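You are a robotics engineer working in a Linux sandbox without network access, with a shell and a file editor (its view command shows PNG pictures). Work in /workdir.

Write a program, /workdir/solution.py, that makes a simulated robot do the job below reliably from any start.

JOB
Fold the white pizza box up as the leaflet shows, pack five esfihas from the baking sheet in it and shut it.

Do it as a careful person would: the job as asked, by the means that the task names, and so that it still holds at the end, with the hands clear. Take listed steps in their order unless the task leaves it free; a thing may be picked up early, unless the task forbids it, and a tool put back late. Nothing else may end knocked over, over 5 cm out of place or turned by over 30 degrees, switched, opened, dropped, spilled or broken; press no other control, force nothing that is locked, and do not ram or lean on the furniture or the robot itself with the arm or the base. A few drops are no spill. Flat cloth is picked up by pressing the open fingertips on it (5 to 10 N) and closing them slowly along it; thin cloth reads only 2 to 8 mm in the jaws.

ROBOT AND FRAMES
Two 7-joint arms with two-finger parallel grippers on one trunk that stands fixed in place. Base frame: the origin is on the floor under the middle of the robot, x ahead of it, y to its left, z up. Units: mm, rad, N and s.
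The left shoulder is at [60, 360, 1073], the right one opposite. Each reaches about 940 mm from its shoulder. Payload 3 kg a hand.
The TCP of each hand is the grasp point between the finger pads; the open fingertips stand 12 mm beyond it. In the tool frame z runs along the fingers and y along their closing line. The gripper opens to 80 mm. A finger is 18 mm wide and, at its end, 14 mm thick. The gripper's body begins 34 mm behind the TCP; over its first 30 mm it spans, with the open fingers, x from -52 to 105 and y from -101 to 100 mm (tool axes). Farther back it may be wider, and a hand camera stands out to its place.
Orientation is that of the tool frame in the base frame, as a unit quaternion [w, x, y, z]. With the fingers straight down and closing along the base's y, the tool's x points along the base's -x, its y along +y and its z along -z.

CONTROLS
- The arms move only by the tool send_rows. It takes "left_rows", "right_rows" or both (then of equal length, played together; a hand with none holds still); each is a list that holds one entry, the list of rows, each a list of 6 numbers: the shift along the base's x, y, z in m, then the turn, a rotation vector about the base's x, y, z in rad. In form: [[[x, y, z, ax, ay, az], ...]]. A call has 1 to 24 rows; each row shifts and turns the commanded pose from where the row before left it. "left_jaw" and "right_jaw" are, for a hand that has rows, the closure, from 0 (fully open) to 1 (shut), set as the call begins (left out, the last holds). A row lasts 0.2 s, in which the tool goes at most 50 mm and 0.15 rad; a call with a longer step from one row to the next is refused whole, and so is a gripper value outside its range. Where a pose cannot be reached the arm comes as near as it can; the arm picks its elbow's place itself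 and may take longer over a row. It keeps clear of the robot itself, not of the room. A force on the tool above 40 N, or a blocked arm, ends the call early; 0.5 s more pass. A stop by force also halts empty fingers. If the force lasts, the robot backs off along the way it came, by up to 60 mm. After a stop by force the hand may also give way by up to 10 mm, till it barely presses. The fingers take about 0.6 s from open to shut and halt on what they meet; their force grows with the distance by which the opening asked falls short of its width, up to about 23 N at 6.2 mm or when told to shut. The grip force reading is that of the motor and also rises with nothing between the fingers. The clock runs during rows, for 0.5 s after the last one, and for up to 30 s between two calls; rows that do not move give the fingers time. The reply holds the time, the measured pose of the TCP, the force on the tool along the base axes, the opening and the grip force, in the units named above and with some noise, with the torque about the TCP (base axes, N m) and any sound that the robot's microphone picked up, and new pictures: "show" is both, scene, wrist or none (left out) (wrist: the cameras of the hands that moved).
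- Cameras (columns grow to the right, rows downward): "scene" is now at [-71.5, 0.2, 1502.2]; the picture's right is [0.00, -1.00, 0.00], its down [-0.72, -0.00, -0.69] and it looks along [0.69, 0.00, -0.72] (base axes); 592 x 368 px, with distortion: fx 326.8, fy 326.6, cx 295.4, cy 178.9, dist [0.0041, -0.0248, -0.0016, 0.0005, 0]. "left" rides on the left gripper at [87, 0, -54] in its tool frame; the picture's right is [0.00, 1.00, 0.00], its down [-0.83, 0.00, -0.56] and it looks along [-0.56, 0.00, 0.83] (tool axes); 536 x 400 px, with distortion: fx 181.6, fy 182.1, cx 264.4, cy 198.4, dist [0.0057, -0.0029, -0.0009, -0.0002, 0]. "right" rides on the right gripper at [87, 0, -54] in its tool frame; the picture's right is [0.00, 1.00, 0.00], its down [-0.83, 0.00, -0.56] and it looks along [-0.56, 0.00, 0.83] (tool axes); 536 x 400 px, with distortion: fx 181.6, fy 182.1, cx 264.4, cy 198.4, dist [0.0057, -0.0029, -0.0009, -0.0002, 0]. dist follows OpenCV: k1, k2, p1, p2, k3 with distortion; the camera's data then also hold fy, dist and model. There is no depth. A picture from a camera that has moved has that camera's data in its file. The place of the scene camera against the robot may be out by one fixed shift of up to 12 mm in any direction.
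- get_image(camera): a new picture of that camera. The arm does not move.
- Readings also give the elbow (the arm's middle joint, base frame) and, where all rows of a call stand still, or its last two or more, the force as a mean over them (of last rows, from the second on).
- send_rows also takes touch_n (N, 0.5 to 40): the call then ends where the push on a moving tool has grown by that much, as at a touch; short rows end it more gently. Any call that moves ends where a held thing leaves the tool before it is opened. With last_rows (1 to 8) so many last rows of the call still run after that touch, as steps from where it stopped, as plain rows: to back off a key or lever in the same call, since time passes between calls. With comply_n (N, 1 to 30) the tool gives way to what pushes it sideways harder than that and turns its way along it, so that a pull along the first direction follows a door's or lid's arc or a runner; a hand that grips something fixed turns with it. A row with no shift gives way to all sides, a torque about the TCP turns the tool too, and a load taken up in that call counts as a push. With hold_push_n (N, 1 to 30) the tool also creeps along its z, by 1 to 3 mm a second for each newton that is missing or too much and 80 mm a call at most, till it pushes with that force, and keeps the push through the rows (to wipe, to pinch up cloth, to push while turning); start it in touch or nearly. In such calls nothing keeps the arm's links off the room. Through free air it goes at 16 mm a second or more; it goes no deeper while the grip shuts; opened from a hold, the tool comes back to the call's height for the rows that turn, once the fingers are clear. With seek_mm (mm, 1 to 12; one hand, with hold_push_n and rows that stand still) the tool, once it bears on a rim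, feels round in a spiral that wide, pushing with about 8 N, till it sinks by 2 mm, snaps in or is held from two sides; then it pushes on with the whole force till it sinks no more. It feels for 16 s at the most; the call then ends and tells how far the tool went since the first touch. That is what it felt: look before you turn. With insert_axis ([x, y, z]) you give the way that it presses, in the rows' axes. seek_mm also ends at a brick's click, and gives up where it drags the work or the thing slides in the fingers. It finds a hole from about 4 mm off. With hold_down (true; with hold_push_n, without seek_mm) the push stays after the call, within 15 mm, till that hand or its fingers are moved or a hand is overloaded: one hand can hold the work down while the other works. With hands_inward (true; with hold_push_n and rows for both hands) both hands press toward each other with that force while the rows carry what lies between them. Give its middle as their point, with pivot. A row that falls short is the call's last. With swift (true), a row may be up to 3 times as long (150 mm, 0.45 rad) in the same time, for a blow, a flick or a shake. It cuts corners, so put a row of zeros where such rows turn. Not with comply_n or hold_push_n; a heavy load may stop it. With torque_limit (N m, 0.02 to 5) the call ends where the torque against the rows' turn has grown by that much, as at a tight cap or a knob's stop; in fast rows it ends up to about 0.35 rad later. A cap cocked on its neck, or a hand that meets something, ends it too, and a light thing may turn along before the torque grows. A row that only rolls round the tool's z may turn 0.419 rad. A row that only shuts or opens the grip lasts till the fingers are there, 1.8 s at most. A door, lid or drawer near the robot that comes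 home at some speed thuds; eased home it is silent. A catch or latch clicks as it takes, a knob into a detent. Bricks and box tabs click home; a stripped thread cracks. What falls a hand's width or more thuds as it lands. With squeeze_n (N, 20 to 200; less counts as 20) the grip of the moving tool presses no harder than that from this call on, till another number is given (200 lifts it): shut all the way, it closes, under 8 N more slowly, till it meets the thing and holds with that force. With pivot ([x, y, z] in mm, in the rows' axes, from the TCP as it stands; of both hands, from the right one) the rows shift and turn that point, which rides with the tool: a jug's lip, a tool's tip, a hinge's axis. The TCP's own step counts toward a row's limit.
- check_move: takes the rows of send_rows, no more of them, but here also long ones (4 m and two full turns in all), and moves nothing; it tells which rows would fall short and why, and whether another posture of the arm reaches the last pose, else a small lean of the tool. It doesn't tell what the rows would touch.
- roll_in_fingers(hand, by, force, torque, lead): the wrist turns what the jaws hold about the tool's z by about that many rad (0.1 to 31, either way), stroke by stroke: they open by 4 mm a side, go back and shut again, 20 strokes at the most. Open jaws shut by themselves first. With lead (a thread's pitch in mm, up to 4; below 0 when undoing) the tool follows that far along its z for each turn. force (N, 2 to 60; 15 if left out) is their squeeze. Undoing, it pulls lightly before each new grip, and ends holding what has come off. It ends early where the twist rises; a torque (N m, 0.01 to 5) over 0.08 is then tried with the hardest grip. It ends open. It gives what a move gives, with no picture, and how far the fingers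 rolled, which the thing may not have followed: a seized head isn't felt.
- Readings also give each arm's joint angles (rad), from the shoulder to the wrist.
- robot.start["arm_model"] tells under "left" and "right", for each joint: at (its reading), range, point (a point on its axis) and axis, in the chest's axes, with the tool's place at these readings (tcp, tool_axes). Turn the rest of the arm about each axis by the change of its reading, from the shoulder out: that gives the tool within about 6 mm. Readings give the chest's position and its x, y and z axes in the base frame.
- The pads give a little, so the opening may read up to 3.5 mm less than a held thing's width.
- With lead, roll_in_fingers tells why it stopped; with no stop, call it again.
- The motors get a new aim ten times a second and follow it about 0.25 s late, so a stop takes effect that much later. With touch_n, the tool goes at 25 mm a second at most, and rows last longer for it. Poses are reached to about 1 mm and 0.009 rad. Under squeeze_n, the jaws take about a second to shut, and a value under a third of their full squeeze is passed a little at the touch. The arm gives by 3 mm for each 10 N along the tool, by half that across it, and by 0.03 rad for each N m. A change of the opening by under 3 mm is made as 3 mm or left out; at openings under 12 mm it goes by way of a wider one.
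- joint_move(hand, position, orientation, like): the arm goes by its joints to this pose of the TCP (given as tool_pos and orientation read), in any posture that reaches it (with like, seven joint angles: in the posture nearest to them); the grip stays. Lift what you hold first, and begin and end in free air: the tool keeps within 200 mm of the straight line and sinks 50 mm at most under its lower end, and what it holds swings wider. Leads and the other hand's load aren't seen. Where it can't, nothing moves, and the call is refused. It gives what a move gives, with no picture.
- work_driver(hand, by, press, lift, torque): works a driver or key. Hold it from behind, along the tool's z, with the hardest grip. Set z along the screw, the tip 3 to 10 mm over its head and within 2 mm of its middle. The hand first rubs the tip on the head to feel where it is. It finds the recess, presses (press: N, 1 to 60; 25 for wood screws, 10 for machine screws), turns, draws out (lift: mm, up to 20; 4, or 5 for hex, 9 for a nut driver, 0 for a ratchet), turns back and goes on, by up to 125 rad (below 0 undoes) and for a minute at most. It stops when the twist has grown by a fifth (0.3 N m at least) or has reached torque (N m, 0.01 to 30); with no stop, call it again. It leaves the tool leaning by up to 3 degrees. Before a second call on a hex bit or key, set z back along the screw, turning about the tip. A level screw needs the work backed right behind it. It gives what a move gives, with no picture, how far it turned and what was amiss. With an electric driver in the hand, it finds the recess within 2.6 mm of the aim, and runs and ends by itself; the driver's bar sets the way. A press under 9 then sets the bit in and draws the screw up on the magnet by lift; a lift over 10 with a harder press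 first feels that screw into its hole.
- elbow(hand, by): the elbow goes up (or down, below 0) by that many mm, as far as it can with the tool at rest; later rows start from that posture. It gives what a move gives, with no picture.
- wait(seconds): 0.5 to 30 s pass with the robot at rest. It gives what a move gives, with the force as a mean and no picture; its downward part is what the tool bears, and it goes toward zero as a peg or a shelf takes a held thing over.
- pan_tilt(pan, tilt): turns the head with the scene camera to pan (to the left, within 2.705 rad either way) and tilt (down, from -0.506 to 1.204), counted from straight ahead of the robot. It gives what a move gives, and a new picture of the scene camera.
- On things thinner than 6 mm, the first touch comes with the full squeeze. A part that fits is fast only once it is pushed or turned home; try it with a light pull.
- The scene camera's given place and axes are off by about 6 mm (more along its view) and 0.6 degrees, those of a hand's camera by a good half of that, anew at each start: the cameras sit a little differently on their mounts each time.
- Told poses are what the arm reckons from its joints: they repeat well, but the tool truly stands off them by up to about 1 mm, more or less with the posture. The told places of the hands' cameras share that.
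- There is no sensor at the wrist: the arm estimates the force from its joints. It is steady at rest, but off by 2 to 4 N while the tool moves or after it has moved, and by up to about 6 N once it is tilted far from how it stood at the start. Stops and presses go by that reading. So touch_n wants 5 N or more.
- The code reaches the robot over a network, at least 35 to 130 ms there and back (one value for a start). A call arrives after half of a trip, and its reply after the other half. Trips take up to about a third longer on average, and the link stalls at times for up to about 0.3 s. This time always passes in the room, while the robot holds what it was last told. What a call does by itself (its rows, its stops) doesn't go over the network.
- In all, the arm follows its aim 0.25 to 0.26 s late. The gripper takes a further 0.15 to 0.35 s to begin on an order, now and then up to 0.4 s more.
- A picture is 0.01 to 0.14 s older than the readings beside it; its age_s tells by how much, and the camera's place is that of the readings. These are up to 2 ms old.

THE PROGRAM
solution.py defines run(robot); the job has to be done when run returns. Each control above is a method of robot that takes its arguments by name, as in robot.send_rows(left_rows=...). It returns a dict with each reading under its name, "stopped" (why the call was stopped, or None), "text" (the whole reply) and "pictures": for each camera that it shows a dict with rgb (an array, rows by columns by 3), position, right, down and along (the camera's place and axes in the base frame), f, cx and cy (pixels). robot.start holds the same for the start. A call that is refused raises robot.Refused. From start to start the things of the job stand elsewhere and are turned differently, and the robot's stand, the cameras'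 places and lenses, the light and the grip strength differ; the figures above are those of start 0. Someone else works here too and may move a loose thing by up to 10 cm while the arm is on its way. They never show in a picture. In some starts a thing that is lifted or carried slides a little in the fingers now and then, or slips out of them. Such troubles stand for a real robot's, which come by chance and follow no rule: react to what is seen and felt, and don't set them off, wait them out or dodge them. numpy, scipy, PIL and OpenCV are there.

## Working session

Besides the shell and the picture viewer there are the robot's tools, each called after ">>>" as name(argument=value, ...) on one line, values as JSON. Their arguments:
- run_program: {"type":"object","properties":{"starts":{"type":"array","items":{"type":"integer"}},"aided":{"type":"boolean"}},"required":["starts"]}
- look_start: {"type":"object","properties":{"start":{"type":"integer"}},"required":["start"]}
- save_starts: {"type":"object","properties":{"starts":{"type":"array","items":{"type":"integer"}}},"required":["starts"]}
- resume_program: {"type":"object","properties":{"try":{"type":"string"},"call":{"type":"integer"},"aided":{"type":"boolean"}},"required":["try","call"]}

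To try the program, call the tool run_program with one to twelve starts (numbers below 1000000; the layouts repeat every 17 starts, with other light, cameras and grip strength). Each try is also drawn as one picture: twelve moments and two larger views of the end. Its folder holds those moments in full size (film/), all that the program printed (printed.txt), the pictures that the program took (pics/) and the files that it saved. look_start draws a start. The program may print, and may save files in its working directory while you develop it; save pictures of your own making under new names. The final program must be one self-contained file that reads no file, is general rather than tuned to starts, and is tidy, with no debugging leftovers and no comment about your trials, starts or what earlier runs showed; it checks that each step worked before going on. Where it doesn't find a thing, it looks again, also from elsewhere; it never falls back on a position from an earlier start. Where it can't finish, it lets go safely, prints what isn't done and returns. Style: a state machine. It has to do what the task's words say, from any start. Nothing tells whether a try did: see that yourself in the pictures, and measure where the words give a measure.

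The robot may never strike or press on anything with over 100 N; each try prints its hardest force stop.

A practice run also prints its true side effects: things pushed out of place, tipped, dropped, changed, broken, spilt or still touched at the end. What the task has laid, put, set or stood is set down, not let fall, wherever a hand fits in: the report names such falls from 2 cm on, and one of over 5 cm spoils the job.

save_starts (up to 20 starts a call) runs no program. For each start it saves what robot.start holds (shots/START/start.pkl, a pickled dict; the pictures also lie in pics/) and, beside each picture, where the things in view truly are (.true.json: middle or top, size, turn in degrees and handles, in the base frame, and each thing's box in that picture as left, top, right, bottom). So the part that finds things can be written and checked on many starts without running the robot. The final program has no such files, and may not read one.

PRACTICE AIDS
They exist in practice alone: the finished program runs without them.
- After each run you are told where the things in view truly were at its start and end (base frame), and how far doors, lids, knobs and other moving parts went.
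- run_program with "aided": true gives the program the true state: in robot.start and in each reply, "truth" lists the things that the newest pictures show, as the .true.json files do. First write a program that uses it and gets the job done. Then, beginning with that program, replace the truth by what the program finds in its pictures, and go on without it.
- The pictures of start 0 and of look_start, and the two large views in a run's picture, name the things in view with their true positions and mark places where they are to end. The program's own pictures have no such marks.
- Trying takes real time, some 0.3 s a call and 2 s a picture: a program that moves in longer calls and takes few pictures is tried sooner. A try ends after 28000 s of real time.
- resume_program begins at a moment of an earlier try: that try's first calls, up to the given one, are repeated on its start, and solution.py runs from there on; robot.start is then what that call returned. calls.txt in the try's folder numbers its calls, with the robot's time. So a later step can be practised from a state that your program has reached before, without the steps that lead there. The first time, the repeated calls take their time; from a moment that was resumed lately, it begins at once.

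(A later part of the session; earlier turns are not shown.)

```bash
cd /workdir; sed -n 520,1010p src/e_job.py
```

```text
        self.rest = {RIGHT: [side_grip(work.shifted(2 * Z), RIGHT, 52, 17)]}
        arms.travel({LEFT: side_grip(air.sub((50, 0, 0)), LEFT, 75, 130)}, self.table + 220,
                    {LEFT: FULL_GAP})
        arms.go(RIGHT, side_grip(self.frame.shifted(3 * Z), RIGHT, 55, 17),
                side_grip(self.frame.shifted(25 * Z), RIGHT, 44, 17),
                *[side_grip(lifted.towards(air, share), RIGHT, angle, 17)
                  for share, angle in ((0, 38), (0.33, 34), (0.66, 30), (1, 30))], step=25)
        self.check_grip(RIGHT)
        self.expect(air, {'near side': 30})
        self.look(doubts={**PLACE, 'z': 10, 'pitch': 4, 'roll': 5, 'back wall': 3})
        held = BOX.frames(self.box)['base']
        arms.go(LEFT, side_grip(held, LEFT, 42, 62))
        arms.go(LEFT, side_grip(held, LEFT, 42, 12), step=25)
        self.close_on(LEFT)
        below = self.frame

        def both(*stages):
            return {LEFT: [side_grip(below.shifted(z * Z), LEFT, far, 15) for z, far, _ in stages],
                    RIGHT: [side_grip(work.shifted(z * Z), RIGHT, near, 17) for z, _, near in stages]}

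        self.rest = both((1, 62, 54))
        if arms.gap(LEFT) > 4.5:
            arms.move(both((70, 60, 32), (70, 80, 34), (70, 45, 32)), step=20, twist=7)
        arms.move(both((60, 50, 32), (30, 65, 35), (3, 80, 36)), step=20, twist=7)
        with suppress(Shortfall):
            arms.move(both((3, 100, 34), (3, 118, 34)), step=20, twist=7)
        arms.move(both((3, 90, 42), (1, 62, 54)), step=20, twist=7)
        self.rest = {}
        self.let_go(LEFT)
        self.expect(below, {'near side': 54, 'far side': 56, 'back wall': 0})
        self.turn_to_work()
        self.require('far side', 35)
        return 'far_ears'

    def fold_ear(self, hand, end):
        """Sweeps the back (end = 1) or front (-1) ear of the hand's side in with shut fingers."""
        arms, sign = self.arms, SIGN[hand]
        slope = np.clip(self.box[SIDE[hand] + ' side'] - 4, 59, 70)
        crease = self.frame.sub((sign * HALF_X, end * 98.3, AXIS), turn(Y, sign * (90 - slope)))

        def finger(swept, off=0, up=0):
            along = vec(-sign * sind(swept), end * cosd(swept), 0)
            normal = vec(sign * cosd(swept), end * sind(swept), 0)
            width = AXIS + off + 9 * abs(normal[0]) + FINGER * abs(normal[1])
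            return crease.tip(33 * along + width * normal + (18 + up) * Z, hand_down(90 - 90 * sign))

        arms.travel({hand: finger(0, 12, 9).shifted(50 * Z)}, self.table + 80, {hand: 0})
        arms.go(hand, finger(0, 12, 9))
        arms.go(hand, *[finger(swept, 0, 5 * (swept < 40)) for swept in np.linspace(15, 169, 7)],
                step=15)
        arms.go(hand, finger(144), finger(144, 0, 55), step=25)
        self.expect(angles={f'{SIDE[hand]} {"back" if end > 0 else "front"} ear': 86})

    def far_ears(self):
        """Step 3, first half."""
        if self.holder != RIGHT:
            self.turn_to_work()
        for end in (1, -1):
            self.fold_ear(LEFT, end)
        self.watch_far()
        self.look('far side', 'far front ear', 'far back ear')
        self.require('far front ear', 65)
        self.require('far back ear', 65)
        return 'near_ears'

    def near_ears(self):
        """Step 3, second half. The near side is first bent further, so that it stands up by itself."""
        arms = self.arms
        self.hold_far()
        self.watch_front()
        self.look('near side')
        box = self.frame

        def finger(angle):
            return side_finger(box, RIGHT, -33 * cosd(angle) - AXIS * sind(angle),
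                               33 * sind(angle) - AXIS * cosd(angle))

        arms.go(RIGHT, side_finger(box, RIGHT, -40, 75), side_finger(box, RIGHT, -40, 22), gap=0)
        arms.sync(RIGHT)
        unloaded = arms.force(RIGHT)[2]
        arms.go(RIGHT, side_finger(box, RIGHT, -26, 22), side_finger(box, RIGHT, -12, 28),
                *[finger(angle) for angle in (90, 105, 120, 135, 142)], step=10)
        for _ in range(4):
            push = arms.force(RIGHT)[2] - unloaded
            if push > 13:
                break
            arms.shift(RIGHT, -Z * min(3.5, (17 - push) / 2.8))
        arms.go(RIGHT, finger(115), finger(95), side_finger(box, RIGHT, -18, 36),
                side_finger(box, RIGHT, -18, 80), step=20)
        self.expect(angles={'near side': 75})
        self.watch_front()
        self.look('near side')
        self.require('near side', 62)
        for end in (1, -1):
            self.fold_ear(RIGHT, end)
        arms.go(RIGHT, *[side_finger(self.frame, RIGHT, inward, up) for inward, up in
                         ((-32, 80), (-32, 26), (-1, 28), (-25, 28), (-25, 80))], step=20)
        self.watch_front()
        self.look('near side', 'near front ear', 'near back ear')
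        self.require('near side', 60)
        self.require('near front ear', 65)
        self.require('near back ear', 65)
        return 'front_wall'

    def front_wall(self):
        """Step 4: lifts the box to get a finger under the front wall's end, and raises that."""
        arms = self.arms
        self.hold_far()
        box = self.frame

        def finger(y, z, lean):
            return box.tip((-10, y, z), hand_down(180, -10, -lean), (0, -FULL_GAP / 2, 12))

        def under(angle, inset, lean):
            radius = 86.4 - inset
            return finger(-HALF_Y - radius * cosd(angle) - 4 * sind(angle),
                          radius * sind(angle) + AXIS - 4 * cosd(angle), lean)

        arms.travel({RIGHT: finger(-215, 70, 35)}, self.table + 90, {RIGHT: FULL_GAP})
        home = arms.pose(LEFT)
        self.rest = {LEFT: [home]}
        self.ease()
        arms.go(LEFT, home.shifted(42 * Z - 5 * box.axes[:, 0]), step=15)
        self.check_grip(LEFT, 1.5, 12)
        arms.go(RIGHT, finger(-215, 12, 35), finger(-181, 11, 35), step=25)
        arms.go(LEFT, home.shifted(Z), step=15)
        self.rest = {}
        self.press(LEFT)
        arms.go(RIGHT, *[under(angle, 9, 35) for angle in (20, 30, 40)], step=10)
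        arms.go(RIGHT, under(55, 12, 30), under(70, 14, 20), under(80, 14, 15), step=15)
        arms.go(RIGHT, under(55, 12, 20), finger(-185, 45, 10), finger(-195, 100, 0), step=25)
        self.expect(angles={'front wall': 38})
        self.watch_front()
        self.look('front wall')
        self.require('front wall', 22)
        return 'roll_over'

    def roll_over(self):
        """Step 5: one finger rolls the wall's top over while the other keeps the near side upright."""
        arms, gap = self.arms, 45
        self.hold_far()
        box = self.frame

        def sweeping(y, z, tilt, side_x):
            return box.tip((side_x + gap * cosd(tilt) * cosd(20), y, z),
                           hand_down(70) @ turn(X, -tilt), (9, gap / 2, 12))

        def swivelling(heading, tilt, y, z):
            return box.tip((-58, y, z), hand_down(heading) @ turn(X, -tilt), (0, gap / 2, 12))

        arms.travel({RIGHT: sweeping(-200, 100, 20, -113)}, self.table + 110, {RIGHT: gap})
        arms.go(RIGHT, *[sweeping(*stage, -113) for stage in
                         ((-200, 40, 20), (-172, 42, 20), (-155, 54, 25), (-135, 61, 32),
                          (-107, 63, 35))], step=15)
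        arms.go(RIGHT, sweeping(-103, 62, 35, -96), step=8)
        self.expect(angles={'front wall': 52, 'wall top': 55, 'inner wall': 25})
        for stage in ((-91, 62, 35), (-83, 59.5, 33), (-75, 55, 29), (-68, 48.5, 22), (-64, 40.5, 15)):
            arms.go(RIGHT, sweeping(*stage, -96), step=6)
            if np.linalg.norm(arms.force(RIGHT)) > 30:
                raise Setback('the wall top does not roll over')
        arms.go(RIGHT, *[swivelling(*stage) for stage in
                         ((70, 4, -72.5, 40), (70, -7, -72.5, 41.5), (105, -7, -72, 41.5),
                          (145, -7, -69, 41.5), (180, -7, -66, 41), (180, 0, -65, 40))], step=8, twist=7)
        return 'lock_tabs'

    def lock_tabs(self):
        """Step 6: pinches the inner wall to the front wall and rocks it till both tabs click."""
        arms, box = self.arms, self.frame
        arms.clicks = 0

        def astride(gap, z, tilt):
            return box.tip((-56, -103.5 + gap / 2, z), hand_down(180) @ turn(X, -tilt))

        def pinch(*stages, **options):
            """The springy wall comes and goes between the fingers, which is no slip."""
            for _ in range(3):
                with suppress(Slip):
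                    return arms.go(RIGHT, *[astride(*stage) for stage in stages], **options)

        def height():
            return arms.fingertips(RIGHT)[2] - self.table

        for gap, z, tilt in ((39, 34, 0), (36, 22, -2), (33, 11, -4), (29, 8, -6), (29, 12, -6)):
            pinch((gap, z, tilt), gap=gap, step=4)
        pinch((23, 13, -6), gap=0, step=1)
        for _ in range(8):
            pinch((max(9.4, arms.gap(RIGHT) - 5), height() + 1.5, 6), step=2, twist=3.5)
            gap, z = arms.gap(RIGHT), height()
            pinch((gap + 2, z, -10), step=2, twist=4.5)
            if gap < 11.5:
                pinch((13, z - 5, -12), (9.4, z - 8, 0), (9.4, z - 1, 0), step=2, twist=4.5)
            if gap < 11.5 and arms.clicks >= 2:
                break
        self.let_go(RIGHT)
        self.expect(angles=LOCKED)
        self.watch_front()
        self.look('front wall')
        self.require('front wall', 78, 100)
        self.locked = LOCKED
        self.expect(angles=LOCKED)
        return 'back_wall'

    def raise_back_wall(self, length):
        """Tips the tray to get a finger under the lid's end, and pushes the back wall past upright."""
        self.hold_at(self.home_place())
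        if self.box['back wall'] >= 18:
            return
        arms, box = self.arms, self.frame
        back, up = vec(0, cosd(42), sind(42)), vec(0, -sind(42), cosd(42))

        def lid_end(tilt, angle):
            return box.local(pitched(box, tilt).world(behind(length, angle)))

        def push(*stages, step):
            arms.go(LEFT, *[backhand(box, behind(*stage)) for stage in stages], step=step)

        arms.travel({LEFT: backhand(box, lid_end(25, -4) + 40 * back - 25 * up)}, self.table + 200,
                    {LEFT: FULL_GAP})
        self.ease()
        self.rest = {RIGHT: [front_grip(box)]}
        arms.go(RIGHT, front_grip(pitched(box, 25)), twist=4.5)
        arms.go(LEFT, backhand(box, lid_end(25, -4) - 25 * back - 25 * up), step=25)
        stages = ((19, 6), (13, 16), (6, 27), (0, 37))
        arms.move({RIGHT: [front_grip(pitched(box, tilt)) for tilt, _ in stages],
                   LEFT: [backhand(box, lid_end(*stage) - 25 * back) for stage in stages]},
                  step=20, twist=4.5)
        self.rest = {}
        self.press(RIGHT)
        reach = length - 26
        push((reach, 50), (reach, 65), (reach, 80), (reach, 93), (170, 93), (115, 94), step=30)
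        push((112, 102), (110, 109), step=10)
        push((115, 98), (reach, 95), (reach, 80), (reach, 65), (reach, 48), (300, 42), step=35)
        self.expect(angles={'back wall': 31, 'lid': 9})
        self.watch_lid()
        self.look(*LID)
        self.require('back wall', 18, 60)

    def back_wall(self):
        """Step 7."""
        self.raise_back_wall(263)
        return 'far_wing'

    def twist_wing(self, side, sign):
        """Step 8: grips a wing from the side and twists it in."""
        arms, lid = self.arms, BOX.frames(self.box)['lid']

        def twist(*angles):
            arms.go(LEFT, *[wing_grip(lid, sign, angle) for angle in angles])

        arms.travel({LEFT: wing_grip(lid, sign, 80, 130)}, self.table + 250, {LEFT: 76})
        arms.go(LEFT, wing_grip(lid, sign, 35, 60))
        arms.go(LEFT, wing_grip(lid, sign, 35), step=25)
        self.close_on(LEFT)
        if arms.gap(LEFT) > 4.5:
            twist(55, 75, 42)
        twist(60, 85, 105, 119, 95, 66)
        self.check_grip(LEFT, 1.5, 12)
        arms.open(LEFT, 40)
        arms.go(LEFT, wing_grip(lid, sign, 66, 70), wing_grip(lid, sign, 85, 130))
        self.expect(angles={side + ' wing': 58})
        self.watch_lid()
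        self.look(*LID, side + ' wing')
        self.require(side + ' wing', 30)

    def far_wing(self):
        self.hold_at(self.home_place(30))
        self.twist_wing('far', 1)
        return 'near_wing'

    def near_wing(self):
        self.hold_at(self.home_place(-33, 15))
        self.twist_wing('near', -1)
        return 'flap'

    def flap(self):
        """Step 8: twists the flap in. It has to stay springy, for that keeps the lid shut."""
        self.hold_at(self.home_place())
        arms, box = self.arms, self.frame
        rise = self.box['back wall'] + 0.82 * self.box['lid']
        arms.travel({LEFT: flap_grip(box, rise, rise, 70)}, self.table + 260, {LEFT: FULL_GAP})
        arms.go(LEFT, flap_grip(box, rise, rise), step=25)
        self.close_on(LEFT)
        arms.go(LEFT, *[flap_grip(box, *stage) for stage in
                        ((rise, rise + 30), (45, 110), (40, 135), (35, 155), (48, 112))], step=30)
        self.check_grip(LEFT, 1.5, 12)
        self.let_go(LEFT)
        self.expect(angles={'flap': 57})
        self.watch_lid()
        self.look(*LID, 'flap')
        self.require('flap', 30)
        return 'iron_far_wing'

    def iron_wing(self, side, sign):
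        """Step 8: presses the lid on the table with one finger and lays a wing flat with the other.

        The wing then stands upright by itself, and slides in behind the side as the lid shuts.
        """
        self.hold_at(self.home_place())
        arms, box, rise = self.arms, self.frame, self.box['back wall'] + self.box['lid']

        def finger(gap, lean, z, share=0, x=-62):
            crease = box.sub(behind(WALL + 100, rise * share) + vec(sign * LID_HALF, 0, AXIS),
                             turn(X, 0.4 * rise * share) @ turn(Z, 90 - 90 * sign))
            return crease.tip((x, 0, z), hand_down(180 + 90 * sign, -lean),
                              (0, sign * (gap / 2 + FINGER), 12))

        arms.travel({LEFT: finger(80, 10, 70, 1, -50)}, self.table + 130 + 3 * rise,
                    {LEFT: FULL_GAP})
        arms.go(LEFT, *[finger(80, 10, z, share, -50) for z, share in
                        ((8, 1), (8, 0.7), (8, 0.35), (3, 0))], step=25)
        arms.go(LEFT, finger(70, 10, 3), gap=70, step=8)
        unloaded = arms.force(LEFT)[2]
        arms.go(LEFT, finger(70, 10, -5), step=4)
        z = -5 - np.clip((19 + unloaded - arms.force(LEFT)[2]) / 2.7, -3, 5)
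        self.expect(angles={'back wall': 0, 'lid': 0})
        for gap, lean in ((58, 13), (46, 18), (34, 24), (24, 24), (16, 20)):
            with suppress(Slip):
                arms.go(LEFT, finger(gap, lean, z), gap=gap, step=20)
        with suppress(Slip):
            arms.go(LEFT, finger(16, 6, z + 2), twist=6)
        with suppress(Slip):
            arms.go(LEFT, finger(16, 6, 10), finger(16, 6, 80), step=20)
        self.expect(angles={side + ' wing': 92})
        self.hover(LEFT, (20, 220, 190), 180)
        self.look('back wall', side + ' wing')
        self.require(side + ' wing', 76)

    def iron_far_wing(self):
        self.iron_wing('far', 1)
        return 'iron_near_wing'

    def iron_near_wing(self):
        self.iron_wing('near', -1)
        return 'raise_lid'

    def raise_lid(self):
        self.raise_back_wall(233)
        return 'pack'

    def finger_room(self, middle, heading, others):
        """How far the open fingers about an esfiha stay from others, the sheet's rim and the walls."""
        across = ESFIHA_RADIUS + 5 + np.linspace(0, FINGER, 4)
        fingers = Frame.level(*middle, heading).world(grid_of([-9, 0, 9], np.r_[across, -across], [0]))
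        return min(np.abs(beyond(fingers, self.sheet, SHEET_HALF) + 2).min() - 3,
                   np.abs(beyond(fingers, self.frame, (HALF_X, HALF_Y))).min() - 6,
                   *[np.linalg.norm((fingers - other)[:, :2], axis=1).min() - ESFIHA_RADIUS
                     for other in others])

    def grip_heading(self, middle, others):
        """The hand's heading that leaves its fingers room and keeps its body clear of the rest."""
        if beyond(middle, self.frame, (HALF_X, HALF_Y)) < 0:
            return max(self.frame.yaw + np.arange(195, 346, 15), key=lambda heading: min(
                self.finger_room(middle, heading, others), 12) - abs(heading - 260) / 100)
        far_end = self.sheet.world(edge_points(rectangle(*SHEET_HALF), 10)[0])[:, 0].max()

        def worth(heading):
            body = Frame.level(*middle, heading).world([(-40, 100, 0), (-40, -100, 0), (105, 0, 0)])
            return (min(self.finger_room(middle, heading, others), 8) - abs(heading - 215) / 50
                    - max(body[:, 0].max() - far_end, 0) / 8)

        return max(np.arange(120, 301, 10), key=worth)

    def over(self, middle, heading, height):
        """The right hand with its fingertips about an esfiha there, lifted by that height."""
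        return Frame(middle, np.eye(3)).tip((height + 2.5) * Z, hand_down(heading))

    def pick_esfiha(self, middle, others):
        """Grips the esfiha that was seen there, gently. Returns its place and the hand's heading."""
        arms, heading = self.arms, self.grip_heading(middle, others)
        arms.travel({RIGHT: self.over(middle, heading, 75)}, self.table + 90, {RIGHT: FULL_GAP})
        view, = arms.views(RIGHT)
        seen = find_esfihas([view], self.box, middle[2], around(middle[0], 60, 2), around(middle[1], 60, 2))
        seen = [place for place in seen if np.linalg.norm(place - middle) < 15]
        if not seen:
            raise Setback('the esfiha is no longer where it was')
        middle = centre_esfiha(view, seen[0])
        arms.go(RIGHT, self.over(middle, heading, 45), gap=2 * ESFIHA_RADIUS + 10)
        arms.go(RIGHT, self.over(middle, heading, 0), step=15)
        for pinch in (2, 3.2, 4.5):
            arms.stay(RIGHT, 6, gap=2 * ESFIHA_RADIUS - pinch)
            if arms.squeeze(RIGHT) > 2.5:
                return middle, heading
            arms.stay(RIGHT, 3, gap=2 * ESFIHA_RADIUS + 4)
        raise Setback('the esfiha was not gripped')

    def carry_esfiha(self, middle, heading, spot, others):
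        """Carries the gripped esfiha low over the wall and sets it down."""
        arms, turned = self.arms, self.grip_heading(spot, others)
        clear = WALL + 5
        outside = beyond(middle, self.frame, (HALF_X, HALF_Y))
        share = np.clip((outside - 70) / np.linalg.norm(spot - middle), 0, 1)
        way = [self.over(middle, heading, 28)] + [
            self.over(middle + part * (spot - middle), heading + part * (turned - heading), height)
            for part, height in ((0.7 * share, 28), (share, clear), (0.5 + share / 2, clear), (1, clear))]
        self.rest = {RIGHT: [self.over(middle, heading, height) for height in (clear, 0.5)]}
        arms.go(RIGHT, *way, step=25)
        self.rest = {}
        if not arms.holds(RIGHT):
            raise Slip('the esfiha slipped from the fingers')
        arms.go(RIGHT, self.over(spot, turned, 0.5), step=12)
        arms.open(RIGHT, 2 * ESFIHA_RADIUS + 7)
        arms.withdraw(RIGHT, 70)

    def look_in_box(self):
        """The esfihas that lie in the box."""
        self.hover(RIGHT, (-10, -30, 150), 240)
        self.look()
        x, y = self.frame.origin[:2]
        seen = find_esfihas(self.views[1:2], self.box, self.table + CARD, around(x, 150, 2.5), around(y, 150, 2.5))
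        return [centre_esfiha(self.views[1], place) for place in seen
                if beyond(place, self.frame, (HALF_X, HALF_Y)) < -15]

    def look_at_sheet(self):
        """The esfihas that lie outside the box."""
        views, middle = [], self.sheet.origin
        for shift in (vec(-10, 0, 0), vec(-60, 110, 50), vec(20, -110, 50)):
            place = vec(np.clip(middle[0], 520, 660), middle[1], self.table + 220) + shift
            self.arms.travel({RIGHT: Frame(place, hand_down(180, 8))}, self.table + 150, {RIGHT: FULL_GAP})
            views += self.arms.views(RIGHT)
            seen = [place for place in self.find_esfihas(views, self.box)
                    if beyond(place, self.frame, (HALF_X, HALF_Y)) > 15]
            if len(seen) + self.packed >= ESFIHAS:
                break
        return views, seen

    def pack(self):
        """Sets one more esfiha in the box, or finds that all are in it."""
        place = self.free_place(self.from_edge(108), 0, WALLS, 150)
        if self.holder or self.frame.apart(place, WALLS) > 40:
            self.slide_to(place)
            self.let_go(RIGHT, 34)
        self.hover(LEFT, (30, 250, 260), 120, lean_y=10)
        inside = self.look_in_box()
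        self.packed = len(inside)
        if self.packed >= ESFIHAS:
            return 'shut_lid'
        spots = [self.frame.world((x, y, CARD)) for x, y in SPOTS]
        free = [spot for spot in spots if all(np.linalg.norm(spot - place) > 14 for place in inside)]
        astray = [place for place in inside if all(np.linalg.norm(spot - place) > 14 for spot in spots)]
        if astray:
            middle = astray[0]
            inside = others = [place for place in inside if place is not middle]
            spot = min(free, key=lambda spot: np.linalg.norm(spot - middle))
        else:
            views, seen = self.look_at_sheet()
            if not seen:
                raise Setback('no more esfihas are to be seen')
            if len(seen) >= 2:
                self.sheet = find_sheet(views, self.table, self.sheet.origin)
            middle = max(seen, key=lambda place: place[1])
            others, spot = [place for place in seen if place is not middle], free[0]
            if beyond(middle, self.sheet, SHEET_HALF) > 0:
                middle[2] = self.table
        self.carry_esfiha(*self.pick_esfiha(middle, others), spot, inside)
        return 'pack'

    def shut_lid(self):
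        """Step 9: the left hand brings the lid over, the right one stops the tray and tucks the flap in."""
        arms, box = self.arms, self.frame
        arms.travel({RIGHT: shoehorn(box, -130, 40, 20)}, self.table + 85, {RIGHT: 72})
        arms.go(RIGHT, shoehorn(box, -104, 26, 20), step=15)
        arms.travel({LEFT: backhand(box, behind(290, 36))}, self.table + 260, {LEFT: FULL_GAP})
        arms.go(LEFT, backhand(box, behind(270, 27)))
        arms.go(LEFT, *[backhand(box, behind(*stage)) for stage in
                        ((207, 27), (207, 50), (207, 65), (207, 80), (207, 93), (170, 93), (115, 94),
                         (112, 102), (110, 108))], step=30)
        arms.go(LEFT, astride_lid(box, 50), astride_lid(box, 41), step=10)
        arms.go(RIGHT, shoehorn(box, -140, 47, 15))
        arms.go(LEFT, astride_lid(box, 23.5), twist=4)
        arms.go(RIGHT, shoehorn(box, -86, 47, 15), step=8)
        for lean, y in ((19, -86), (14, -89)):
            arms.move({LEFT: [astride_lid(box, lean)], RIGHT: [shoehorn(box, y, 47, 15)]}, twist=2.3)
        arms.go(RIGHT, shoehorn(box, -125, 49, 15), step=10)
        arms.go(LEFT, astride_lid(box, 8), twist=2.3)
        arms.shift(LEFT, box.axes @ vec(0, 10, 10), step=5)
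        arms.shift(LEFT, box.axes @ vec(0, 60, 130))
        self.expect(angles={'back wall': 90, 'lid': 91, 'flap': 89})
        self.hover(RIGHT, (-40, -170, 120), 250, lean_y=-15)
        self.look('lid', 'far wing', 'near wing',
                  or_else={'back wall': 44, 'lid': 45, 'flap': 57})
        if self.box['back wall'] + self.box['lid'] < 178.5:
            raise Setback('the lid stands ajar')
        self.require('far wing', 40)
        self.require('near wing', 40)
        return 'done'


def run(robot):
    Job(robot).run()
```

```bash
cd /workdir; cat src/d_arms.py src/z_dev.py; cat src/a_geom.py
```

```text
# ---------------------------------------------------------------------------------------------
# The arms

FINGER, FULL_GAP = 13.3, 80
SHOULDER = {LEFT: vec(60, 360, 1073), RIGHT: vec(60, -360, 1073)}
SIGN = {RIGHT: -1, LEFT: 1}
MID_HEADING = {LEFT: 126, RIGHT: 248}
ROW_GRAIN = vec(1e-4, 1e-4, 1e-4, 1e-3, 1e-3, 1e-3)


class Setback(Exception):
    """A step did not go as planned."""


class Shortfall(Setback):
    """An arm could not get to its aim."""


class Slip(Setback):
    """What a hand held has left its fingers."""


def even_rows(shift, swing, count):
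    """Rows that add up to the shift and the turn, although the robot rounds each of them."""
    marks = np.outer(np.linspace(0, 1, count + 1), np.r_[shift / 1000, swing])
    return np.diff(np.rint(marks / ROW_GRAIN) * ROW_GRAIN, axis=0).tolist()


class Arms:
    """Moves the hands through poses of their TCPs, and takes pictures."""

    def __init__(self, robot):
        self.robot, self.readings, self.mounts = robot, dict(robot.start), Counter()
        self.aim = {hand: self.pose(hand) for hand in SHOULDER}
        self.clicks = 0

    def pose(self, hand):
        w, x, y, z = self.readings[hand + '_orientation']
        axes = Rotation.from_quat([x, y, z, w]).as_matrix()
        return Frame(self.readings[hand + '_tool_pos'], axes)

    def fingertips(self, hand):
        return self.pose(hand).world((0, 0, 12))

    def force(self, hand):
        return vec(*self.readings[hand + '_ft_force'])

    def gap(self, hand):
        return self.readings[hand + '_finger_gap']

    def squeeze(self, hand):
        return self.readings[hand + '_gripper_force']

    def holds(self, hand):
        return self.gap(hand) > 1.5 and self.squeeze(hand) > 1.5

    def wound_up(self, hand):
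        """Whether the upper arm or the wrist has turned over, which cuts the arm's reach."""
        joints = np.abs(self.readings[hand + '_joint angles'])
        return joints[2] > 1.3 or joints[4] > 1.7

    def sync(self, *hands):
        """Takes the measured pose for the commanded one; true only of a hand in free air."""
        for hand in hands:
            self.aim[hand] = self.pose(hand)

    def send(self, rows, gaps, options):
        """One call of send_rows. Tells whether it ran to its end."""
        arguments = {hand + '_rows': [rows[hand]] for hand in rows}
        arguments.update({hand + '_jaw': 1 - gap / FULL_GAP
                          for hand, gap in gaps.items() if gap is not None})
        try:
            reply = self.robot.send_rows(**arguments, **options)
        except self.robot.Refused as refusal:
            raise Setback(f'a move was refused: {refusal}')
        self.readings.update(reply)
        self.clicks += sum(line.count('click') for line in reply['text'].split('\n')
                           if line.startswith('heard'))
        why = reply['stopped']
        if why:
            self.sync(*rows)
            if 'blocked' in why:
                raise Shortfall(why)
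            if 'touch_n' not in options and any(np.any(steps) for steps in rows.values()):
                raise Slip(why) if 'left the tool' in why else Setback(why)
        return not why

    def move(self, ways, gaps=None, step=45, twist=8, **options):
        """Leads each hand through its poses, by at most `step` mm and `twist` degrees a row."""
        rows = {hand: [] for hand in ways}
        for poses in zip(*ways.values()):
            legs = {hand: (pose.origin - self.aim[hand].origin,
                           rotation_vector(pose.axes @ self.aim[hand].axes.T))
                    for hand, pose in zip(ways, poses)}
            count = max(1, *[int(np.ceil(max(np.linalg.norm(shift) / step,
                                             np.degrees(np.linalg.norm(swing)) / twist)))
                             for shift, swing in legs.values()])
            for hand, (shift, swing) in legs.items():
                rows[hand] += even_rows(shift, swing, count)
            self.aim.update(zip(ways, poses))
        for first in range(0, len(next(iter(rows.values()))), 24):
            part = {hand: rows[hand][first:first + 24] for hand in rows}
            if not self.send(part, gaps or {}, options):
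                return False
        for hand in ways:
            pose, aim = self.pose(hand), self.aim[hand]
            if (np.linalg.norm(pose.origin - aim.origin) > 15
                    or np.linalg.norm(rotation_vector(pose.axes @ aim.axes.T)) > 0.12):
                self.sync(*ways)
                raise Shortfall(f'the {hand} hand fell short of its aim')
        return True

    def go(self, hand, *poses, gap=None, **options):
        return self.move({hand: poses}, {hand: gap}, **options)

    def shift(self, hand, shift, **options):
        return self.go(hand, self.aim[hand].shifted(shift), **options)

    def withdraw(self, hand, distance, way=None):
        self.shift(hand, distance * unit(-self.aim[hand].axes[:, 2] if way is None else way))
        self.sync(hand)

    def stay(self, hand, rows, gap=None, **options):
        self.send({hand: [[0] * 6] * rows}, {hand: gap}, options)

    def shut(self, hand):
        self.stay(hand, 5, gap=0)

    def open(self, hand, gap):
        self.stay(hand, 4, gap=gap)
        self.sync(hand)

    def way_to(self, hand, pose, height):
        """Poses that lead there at that height or more, the wrist turning the way that it can."""
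        start, end = (frame.shifted(Z * max(height - frame.origin[2], 0))
                      for frame in (self.aim[hand], pose))
        headings = []
        for frame in (start, end):
            matrix = frame.axes @ hand_down(MID_HEADING[hand]).T
            headings.append(np.degrees(np.arctan2(matrix[1, 0] - matrix[0, 1],
                                                  matrix[0, 0] + matrix[1, 1])))
        middle = start.towards(end, 0.5)
        if abs(headings[1] - headings[0]) > 120:
            middle.axes = hand_down(MID_HEADING[hand] + np.mean(headings))
        return [start, middle, end, pose]

    def unwind(self, hand, pose, height):
        """Brings an arm back to its plain posture, above that pose."""
        start, _, end, _ = self.way_to(hand, pose, height)
        self.go(hand, start)
        x, y, z, w = Rotation.from_matrix(end.axes).as_quat()
        reach = end.origin - SHOULDER[hand]
        plain = [-SIGN[hand] * np.arctan2(reach[1], reach[0]), 0.5, 0, 1.7, 0, 0.8, -0.8]
        with suppress(self.robot.Refused):
            self.readings.update(self.robot.joint_move(
                hand=hand, position=end.origin.tolist(), orientation=[w, x, y, z], like=plain))
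        self.sync(hand)

    def travel(self, goals, height, gaps=None):
        """Takes hands to their goals through free air, unwinding an arm where that is needed."""
        def approach():
            for hand in filter(self.wound_up, goals):
                self.unwind(hand, goals[hand], height + 50)
            self.move({hand: self.way_to(hand, goals[hand], height) for hand in goals}, gaps)
            self.sync(*goals)

        self.sync(*goals)
        try:
            approach()
        except Shortfall:
            if not any(map(self.wound_up, goals)):
                raise
        if any(map(self.wound_up, goals)):
            approach()

    def blockers(self, camera):
        """Balls (middle, radius) that fill the parts of the robot which may hide things."""
        rods = []
        for hand in SHOULDER:
            at, half = self.pose(hand).world, self.gap(hand) / 2
            rods += [(at((0, side * (half + 7), 3)), at((0, side * (half + 14), -34)), 15)
                     for side in (1, -1)]
            rods.append((at((0, -80, -66)), at((0, 80, -66)), 46))
            if hand != camera:
                wrist, elbow = at((0, 0, -215)), vec(*self.readings[hand + '_elbow'])
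                rods += [(at((0, 0, -100)), wrist, 60), (at((40, 0, -70)), at((90, 0, -60)), 28),
                         (wrist, elbow, 85), (elbow, SHOULDER[hand], 85)]
        return [(ball, radius) for start, end, radius in rods for ball in
                np.linspace(start, end, int(1.5 * np.linalg.norm(end - start) / radius) + 2)]

    def views(self, *cameras):
        return [View(camera, self.robot.get_image(camera=camera)['pictures'][camera], self.mounts,
                     self.blockers(camera)) for camera in cameras]


# ======== development harness ========
import pickle,time,traceback
np.set_printoptions(precision=1,suppress=True,linewidth=200)
TN={'left side':'near side','right side':'far side','left front ear':'near front ear','right front ear':'far front ear','left back ear':'near back ear','right back ear':'far back ear','left lid wing':'near wing','right lid wing':'far wing','lid flap':'flap'}
SH={'near side':'NS','far side':'FS','near front ear':'NFE','far front ear':'FFE','near back ear':'NBE','far back ear':'FBE','front wall':'FW','wall top':'WT','inner wall':'IW','back wall':'BW','lid':'LID','near wing':'NW','far wing':'FWg','flap':'FL'}
class Spy:
    def __init__(s,robot):
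        s.robot=robot; s.Refused=robot.Refused; s.n=0; s.T={}; s.fresh=set(); s.last={}; s.f=open('log.txt','w'); s.E=[]; s.job=None; s.sets=0
        s.start=dict(robot.start); s.truth(s.start)
        if RESUME: s.start.update(s.wait(seconds=0.5))
    def log(s,*a): print(*a,file=s.f); s.f.flush()
    def truth(s,r):
        if not r.get('truth'): return
        s.E=[t for t in r['truth'] if t['name']=='esfiha'] or s.E
        for t in r['truth']:
            k=t['name'].replace('white pizza box','').strip() or 'box'; k=TN.get(k,k); s.T[k]=t; s.fresh.add(k)
    def changes(s):
        o=[]
        for k,t in s.T.items():
            if 'now' in t and abs(t['now']-s.last.get(k,0))>1.5: o.append('%s=%.0f'%(SH.get(k,k),t['now'])); s.last[k]=t['now']
        for k in ('box','baking sheet'):
            if k in s.T:
                t=s.T[k]; v=vec(*t['centre'],t['yaw'],t['tilt'])
                if np.abs(v-s.last.get(k,0)).max()>1.5: o.append(k+' %d %d %d y%d t%d'%tuple(v)); s.last[k]=v
        return ' '.join(o)
    def __getattr__(s,name):
        def call(**k):
            r=getattr(s.robot,name)(**k); s.n+=name!='get_image' or 1; s.truth(r)
            if name=='joint_move': s.log(' ',s.n,'UNWIND',k['hand'],vec(*r[k['hand']+'_joint angles']),r['stopped'] or '')
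            if name=='send_rows':
                import sys
                fr=sys._getframe(); st=[]
                while fr:
                    if fr.f_locals.get('self') is s.job and fr.f_code.co_name not in('run','wrap'): st.append('%s:%d'%(fr.f_code.co_name,fr.f_lineno))
                    fr=fr.f_back
                b=s.job.frame; o=[]
                for h in (LEFT,RIGHT):
                    if h+'_rows' in k:
                        q=r[h+'_orientation']; p=Frame(r[h+'_tool_pos'],Rotation.from_quat([*q[1:],q[0]]).as_matrix())
                        o.append('%s%s F%s g%.1f/%.0f%s'%(h[0].upper(),np.rint(b.local(p.world((0,0,12)))).astype(int),np.rint(vec(*r[h+'_ft_force'])@b.axes).astype(int),r[h+'_finger_gap'],r[h+'_gripper_force'],' J%s'%vec(*r[h+'_joint angles']) if abs(r[h+'_joint angles'][4])>1.7 or abs(r[h+'_joint angles'][2])>1.0 else ''))
                s.log(' ',s.n,st[0] if st else '',*o,'|',s.changes(),*[l for l in r['text'].split('\n') if l.startswith('heard')],(r['stopped'] or '')[:110],r['text'].split('time_s')[0].strip()[:200] if 'short' in r['text'] else '')
            return r
        return call
    def dump(s,tag,views,prior,extra=None):
        pickle.dump(dict(tag=tag,views=[(v.name,{**v.picture,'rgb':cv2.imencode('.png',v.rgb)[1]},v.blockers) for v in views],mounts=dict(views[0].mounts),prior=prior,box=dict(s.job.box),T=dict(s.T),fresh=set(s.fresh),E=s.E,extra=extra),open('look_%03d.pkl'%s.n,'wb'))
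def run(robot):
    spy=Spy(robot); job=spy.job=Job(spy); first='survey'
    if RESUME:
        d=pickle.loads(RESUME); first=d.pop('state'); job.arms.mounts.update(d.pop('mounts')); job.arms.aim={h:Frame(*f) for h,f in d.pop('aim').items()}
        job.__dict__.update({k:Frame(*v[1:]) if isinstance(v,tuple) and v[:1]==('F',) else v for k,v in d.items()})
    look=job.look
    def wrap(*a,**k):
        prior=dict(job.box); spy.fresh=set(); t0=time.process_time()
        res=0
        try: res=look(*a,**k)
        except Setback:
            spy.log('LOOKFAIL'); res=None
            if not CRUTCH: raise
        finally:
            t=spy.T.get('box'); b=job.box; o=''
            if t: o='err %s'%vec(b['x']-t['centre'][0],b['y']-t['centre'][1],b['z']+1.3-t['centre'][2],wrapped(b['yaw']-t['yaw']))+('' if 'box' in spy.fresh else '(stale)')
            spy.log('LOOK',spy.n,o,'agr %.2f n%d %.0fs'%(agreement(b,job.views),len(job.views),time.process_time()-t0),*['%s %.0f/%.0f%s'%(SH[n],b[n],spy.T[n]['now'],'' if n in spy.fresh else '?') for n in CREASES if n in spy.T and (n in a or abs(b[n]-spy.T[n]['now'])>6)],spy.changes())
            spy.dump(a,job.views,prior,{**k,'locked':list(job.locked),'holder':job.holder})
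        if CRUTCH and 'box' in spy.fresh:
            if res is None or np.hypot(b['x']-t['centre'][0],b['y']-t['centre'][1])>6 or abs(wrapped(b['yaw']-t['yaw']))>3:
                spy.log('CRUTCH pose'); b.update(x=t['centre'][0],y=t['centre'][1],yaw=t['yaw']); res=np.hypot(b['x']-prior['x'],b['y']-prior['y'])
        for n in a:
            if CRUTCH and n in spy.fresh and abs(b[n]-spy.T[n]['now'])>10: spy.log('CRUTCH',n); b[n]=spy.T[n]['now']
        return res or 0
    job.look=wrap
    pick=job.pick_esfiha
    def wrap2(m,o):
        r=pick(m,o); t=min(spy.E,key=lambda t:np.linalg.norm(t['centre']-r[0])); spy.log('PICK',r[0],r[1],'rough err',(m-t['centre'])[:2],'err',r[0]-t['centre']+9*Z,'squeeze',job.arms.squeeze(RIGHT)); return r
    job.pick_esfiha=wrap2
    lib=job.look_in_box
    def wrap3():
        r=lib(); spy.log('INBOX',*[job.frame.local(p)[:2] for p in r],'true',*[np.rint(job.frame.local(t['centre'])) for t in spy.E if abs(job.frame.local(t['centre'])[1])<110]); return r
    job.look_in_box=wrap3
    def stated(name,fn):
        def wrap():
            spy.log('STATE',name,'at call',spy.n,'t=%.0f'%job.arms.readings['time_s'],'table %.1f'%job.table,'edge',None if job.edge is None else vec(job.edge.origin[0],job.edge.yaw),'sheet',None if job.sheet is None else vec(*job.sheet.origin[:2],job.sheet.yaw),'clock',time.strftime('%M:%S'))
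            d={k:('F',v.origin,v.axes) if isinstance(v,Frame) else v for k,v in job.__dict__.items() if k not in('arms','views','first_look') and not callable(v)}
            pickle.dump({**d,'state':name,'mounts':dict(job.arms.mounts),'aim':{h:(f.origin,f.axes) for h,f in job.arms.aim.items()}},open('state_%03d.pkl'%spy.n,'wb'))
            if name==STOP: raise KeyboardInterrupt
            try:
                nxt=fn()
                if name=='calibrate': spy.dump('cal',job.views,dict(job.box)); spy.log('MOUNTS',*[vec(*[job.arms.mounts[c,i] for i in range(6)]) for c in('scene',LEFT,RIGHT)])
                return nxt
            except Setback as e:
                spy.log('SETBACK',name,e,'JL',vec(*job.arms.readings['left_joint angles']),'JR',vec(*job.arms.readings['right_joint angles']))
                spy.sets+=1
                if spy.sets>MAXSET: print('SETBACK',name,spy.n,str(e)[:100]); raise KeyboardInterrupt
                raise
        return wrap
    for name in STATES: setattr(job,name,stated(name,getattr(job,name)))
    try: job.run(first)
    except (Setback,KeyboardInterrupt): pass
    except Exception: print(traceback.format_exc()[-700:])
    spy.log('END',spy.n,spy.changes())
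CRUTCH=True; MAXSET=3
STATES=['regroup',*STEPS]
"""Fold the pizza box as the leaflet shows, pack the esfihas in it and shut it.

Lengths are in mm, angles in degrees, forces in N. The box's frame lies under the middle of its
base, with y towards the lid and x towards the side that is far from the robot.
"""
from collections import Counter, namedtuple
from contextlib import suppress

import cv2
import numpy as np
from scipy.spatial.transform import Rotation

# ---------------------------------------------------------------------------------------------
# Geometry

X, Y, Z = np.eye(3)
LEFT, RIGHT = 'left', 'right'


def vec(*values):
    return np.array(values, float)


def sind(angle):
    return np.sin(np.radians(angle))


def cosd(angle):
    return np.cos(np.radians(angle))


def wrapped(angle):
    return (angle + 180) % 360 - 180


def turn(axis, angle):
    cross = np.array([[0, -axis[2], axis[1]], [axis[2], 0, -axis[0]], [-axis[1], axis[0], 0]])
    return np.eye(3) + sind(angle) * cross + (1 - cosd(angle)) * cross @ cross


def rotation_vector(matrix):
    return Rotation.from_matrix(matrix).as_rotvec()


def unit(vectors):
    return vectors / (np.linalg.norm(vectors, axis=-1, keepdims=True) + 1e-9)


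def hand_down(camera, lean_x=0, lean_y=0):
    """A hand that points down, its camera on that heading, its top leaning to +x and +y."""
    return turn(X, -lean_y) @ turn(Y, lean_x) @ turn(Z, camera - 180) @ np.diag([-1.0, 1, -1])


class Frame:
    """A place and a set of axes in the robot's base frame."""

    def __init__(self, origin, axes):
        self.origin, self.axes = np.array(origin, float), axes

    @classmethod
    def level(cls, x, y, z, yaw):
        return cls((x, y, z), turn(Z, yaw))

    @property
    def yaw(self):
        return np.degrees(np.arctan2(self.axes[1, 0], self.axes[0, 0]))

    def world(self, points):
        return self.origin + np.asarray(points, float) @ self.axes.T

    def local(self, points):
        return (np.asarray(points, float) - self.origin) @ self.axes

    def sub(self, point, axes=np.eye(3)):
        return Frame(self.world(point), self.axes @ axes)

    def turned(self, pivot, axis, angle):
        return self.sub(pivot, turn(axis, angle)).sub(-vec(*pivot))

    def towards(self, other, share):
        swing = Rotation.from_rotvec(share * rotation_vector(other.axes @ self.axes.T))
        return Frame(self.origin + share * (other.origin - self.origin),
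                     swing.as_matrix() @ self.axes)

    def tip(self, point, axes, spot=(0, 0, 12)):
        """The hand's pose that brings `spot` of the tool (the fingertips) to a local point."""
        return Frame(self.world(point) - self.axes @ axes @ vec(*spot), self.axes @ axes)

    def apart(self, other, points):
        """How far the farthest of these local points lies from its place in the other frame."""
        return np.linalg.norm(self.world(points) - other.world(points), axis=1).max()

    def shifted(self, shift):
        return Frame(self.origin + shift, self.axes)
```

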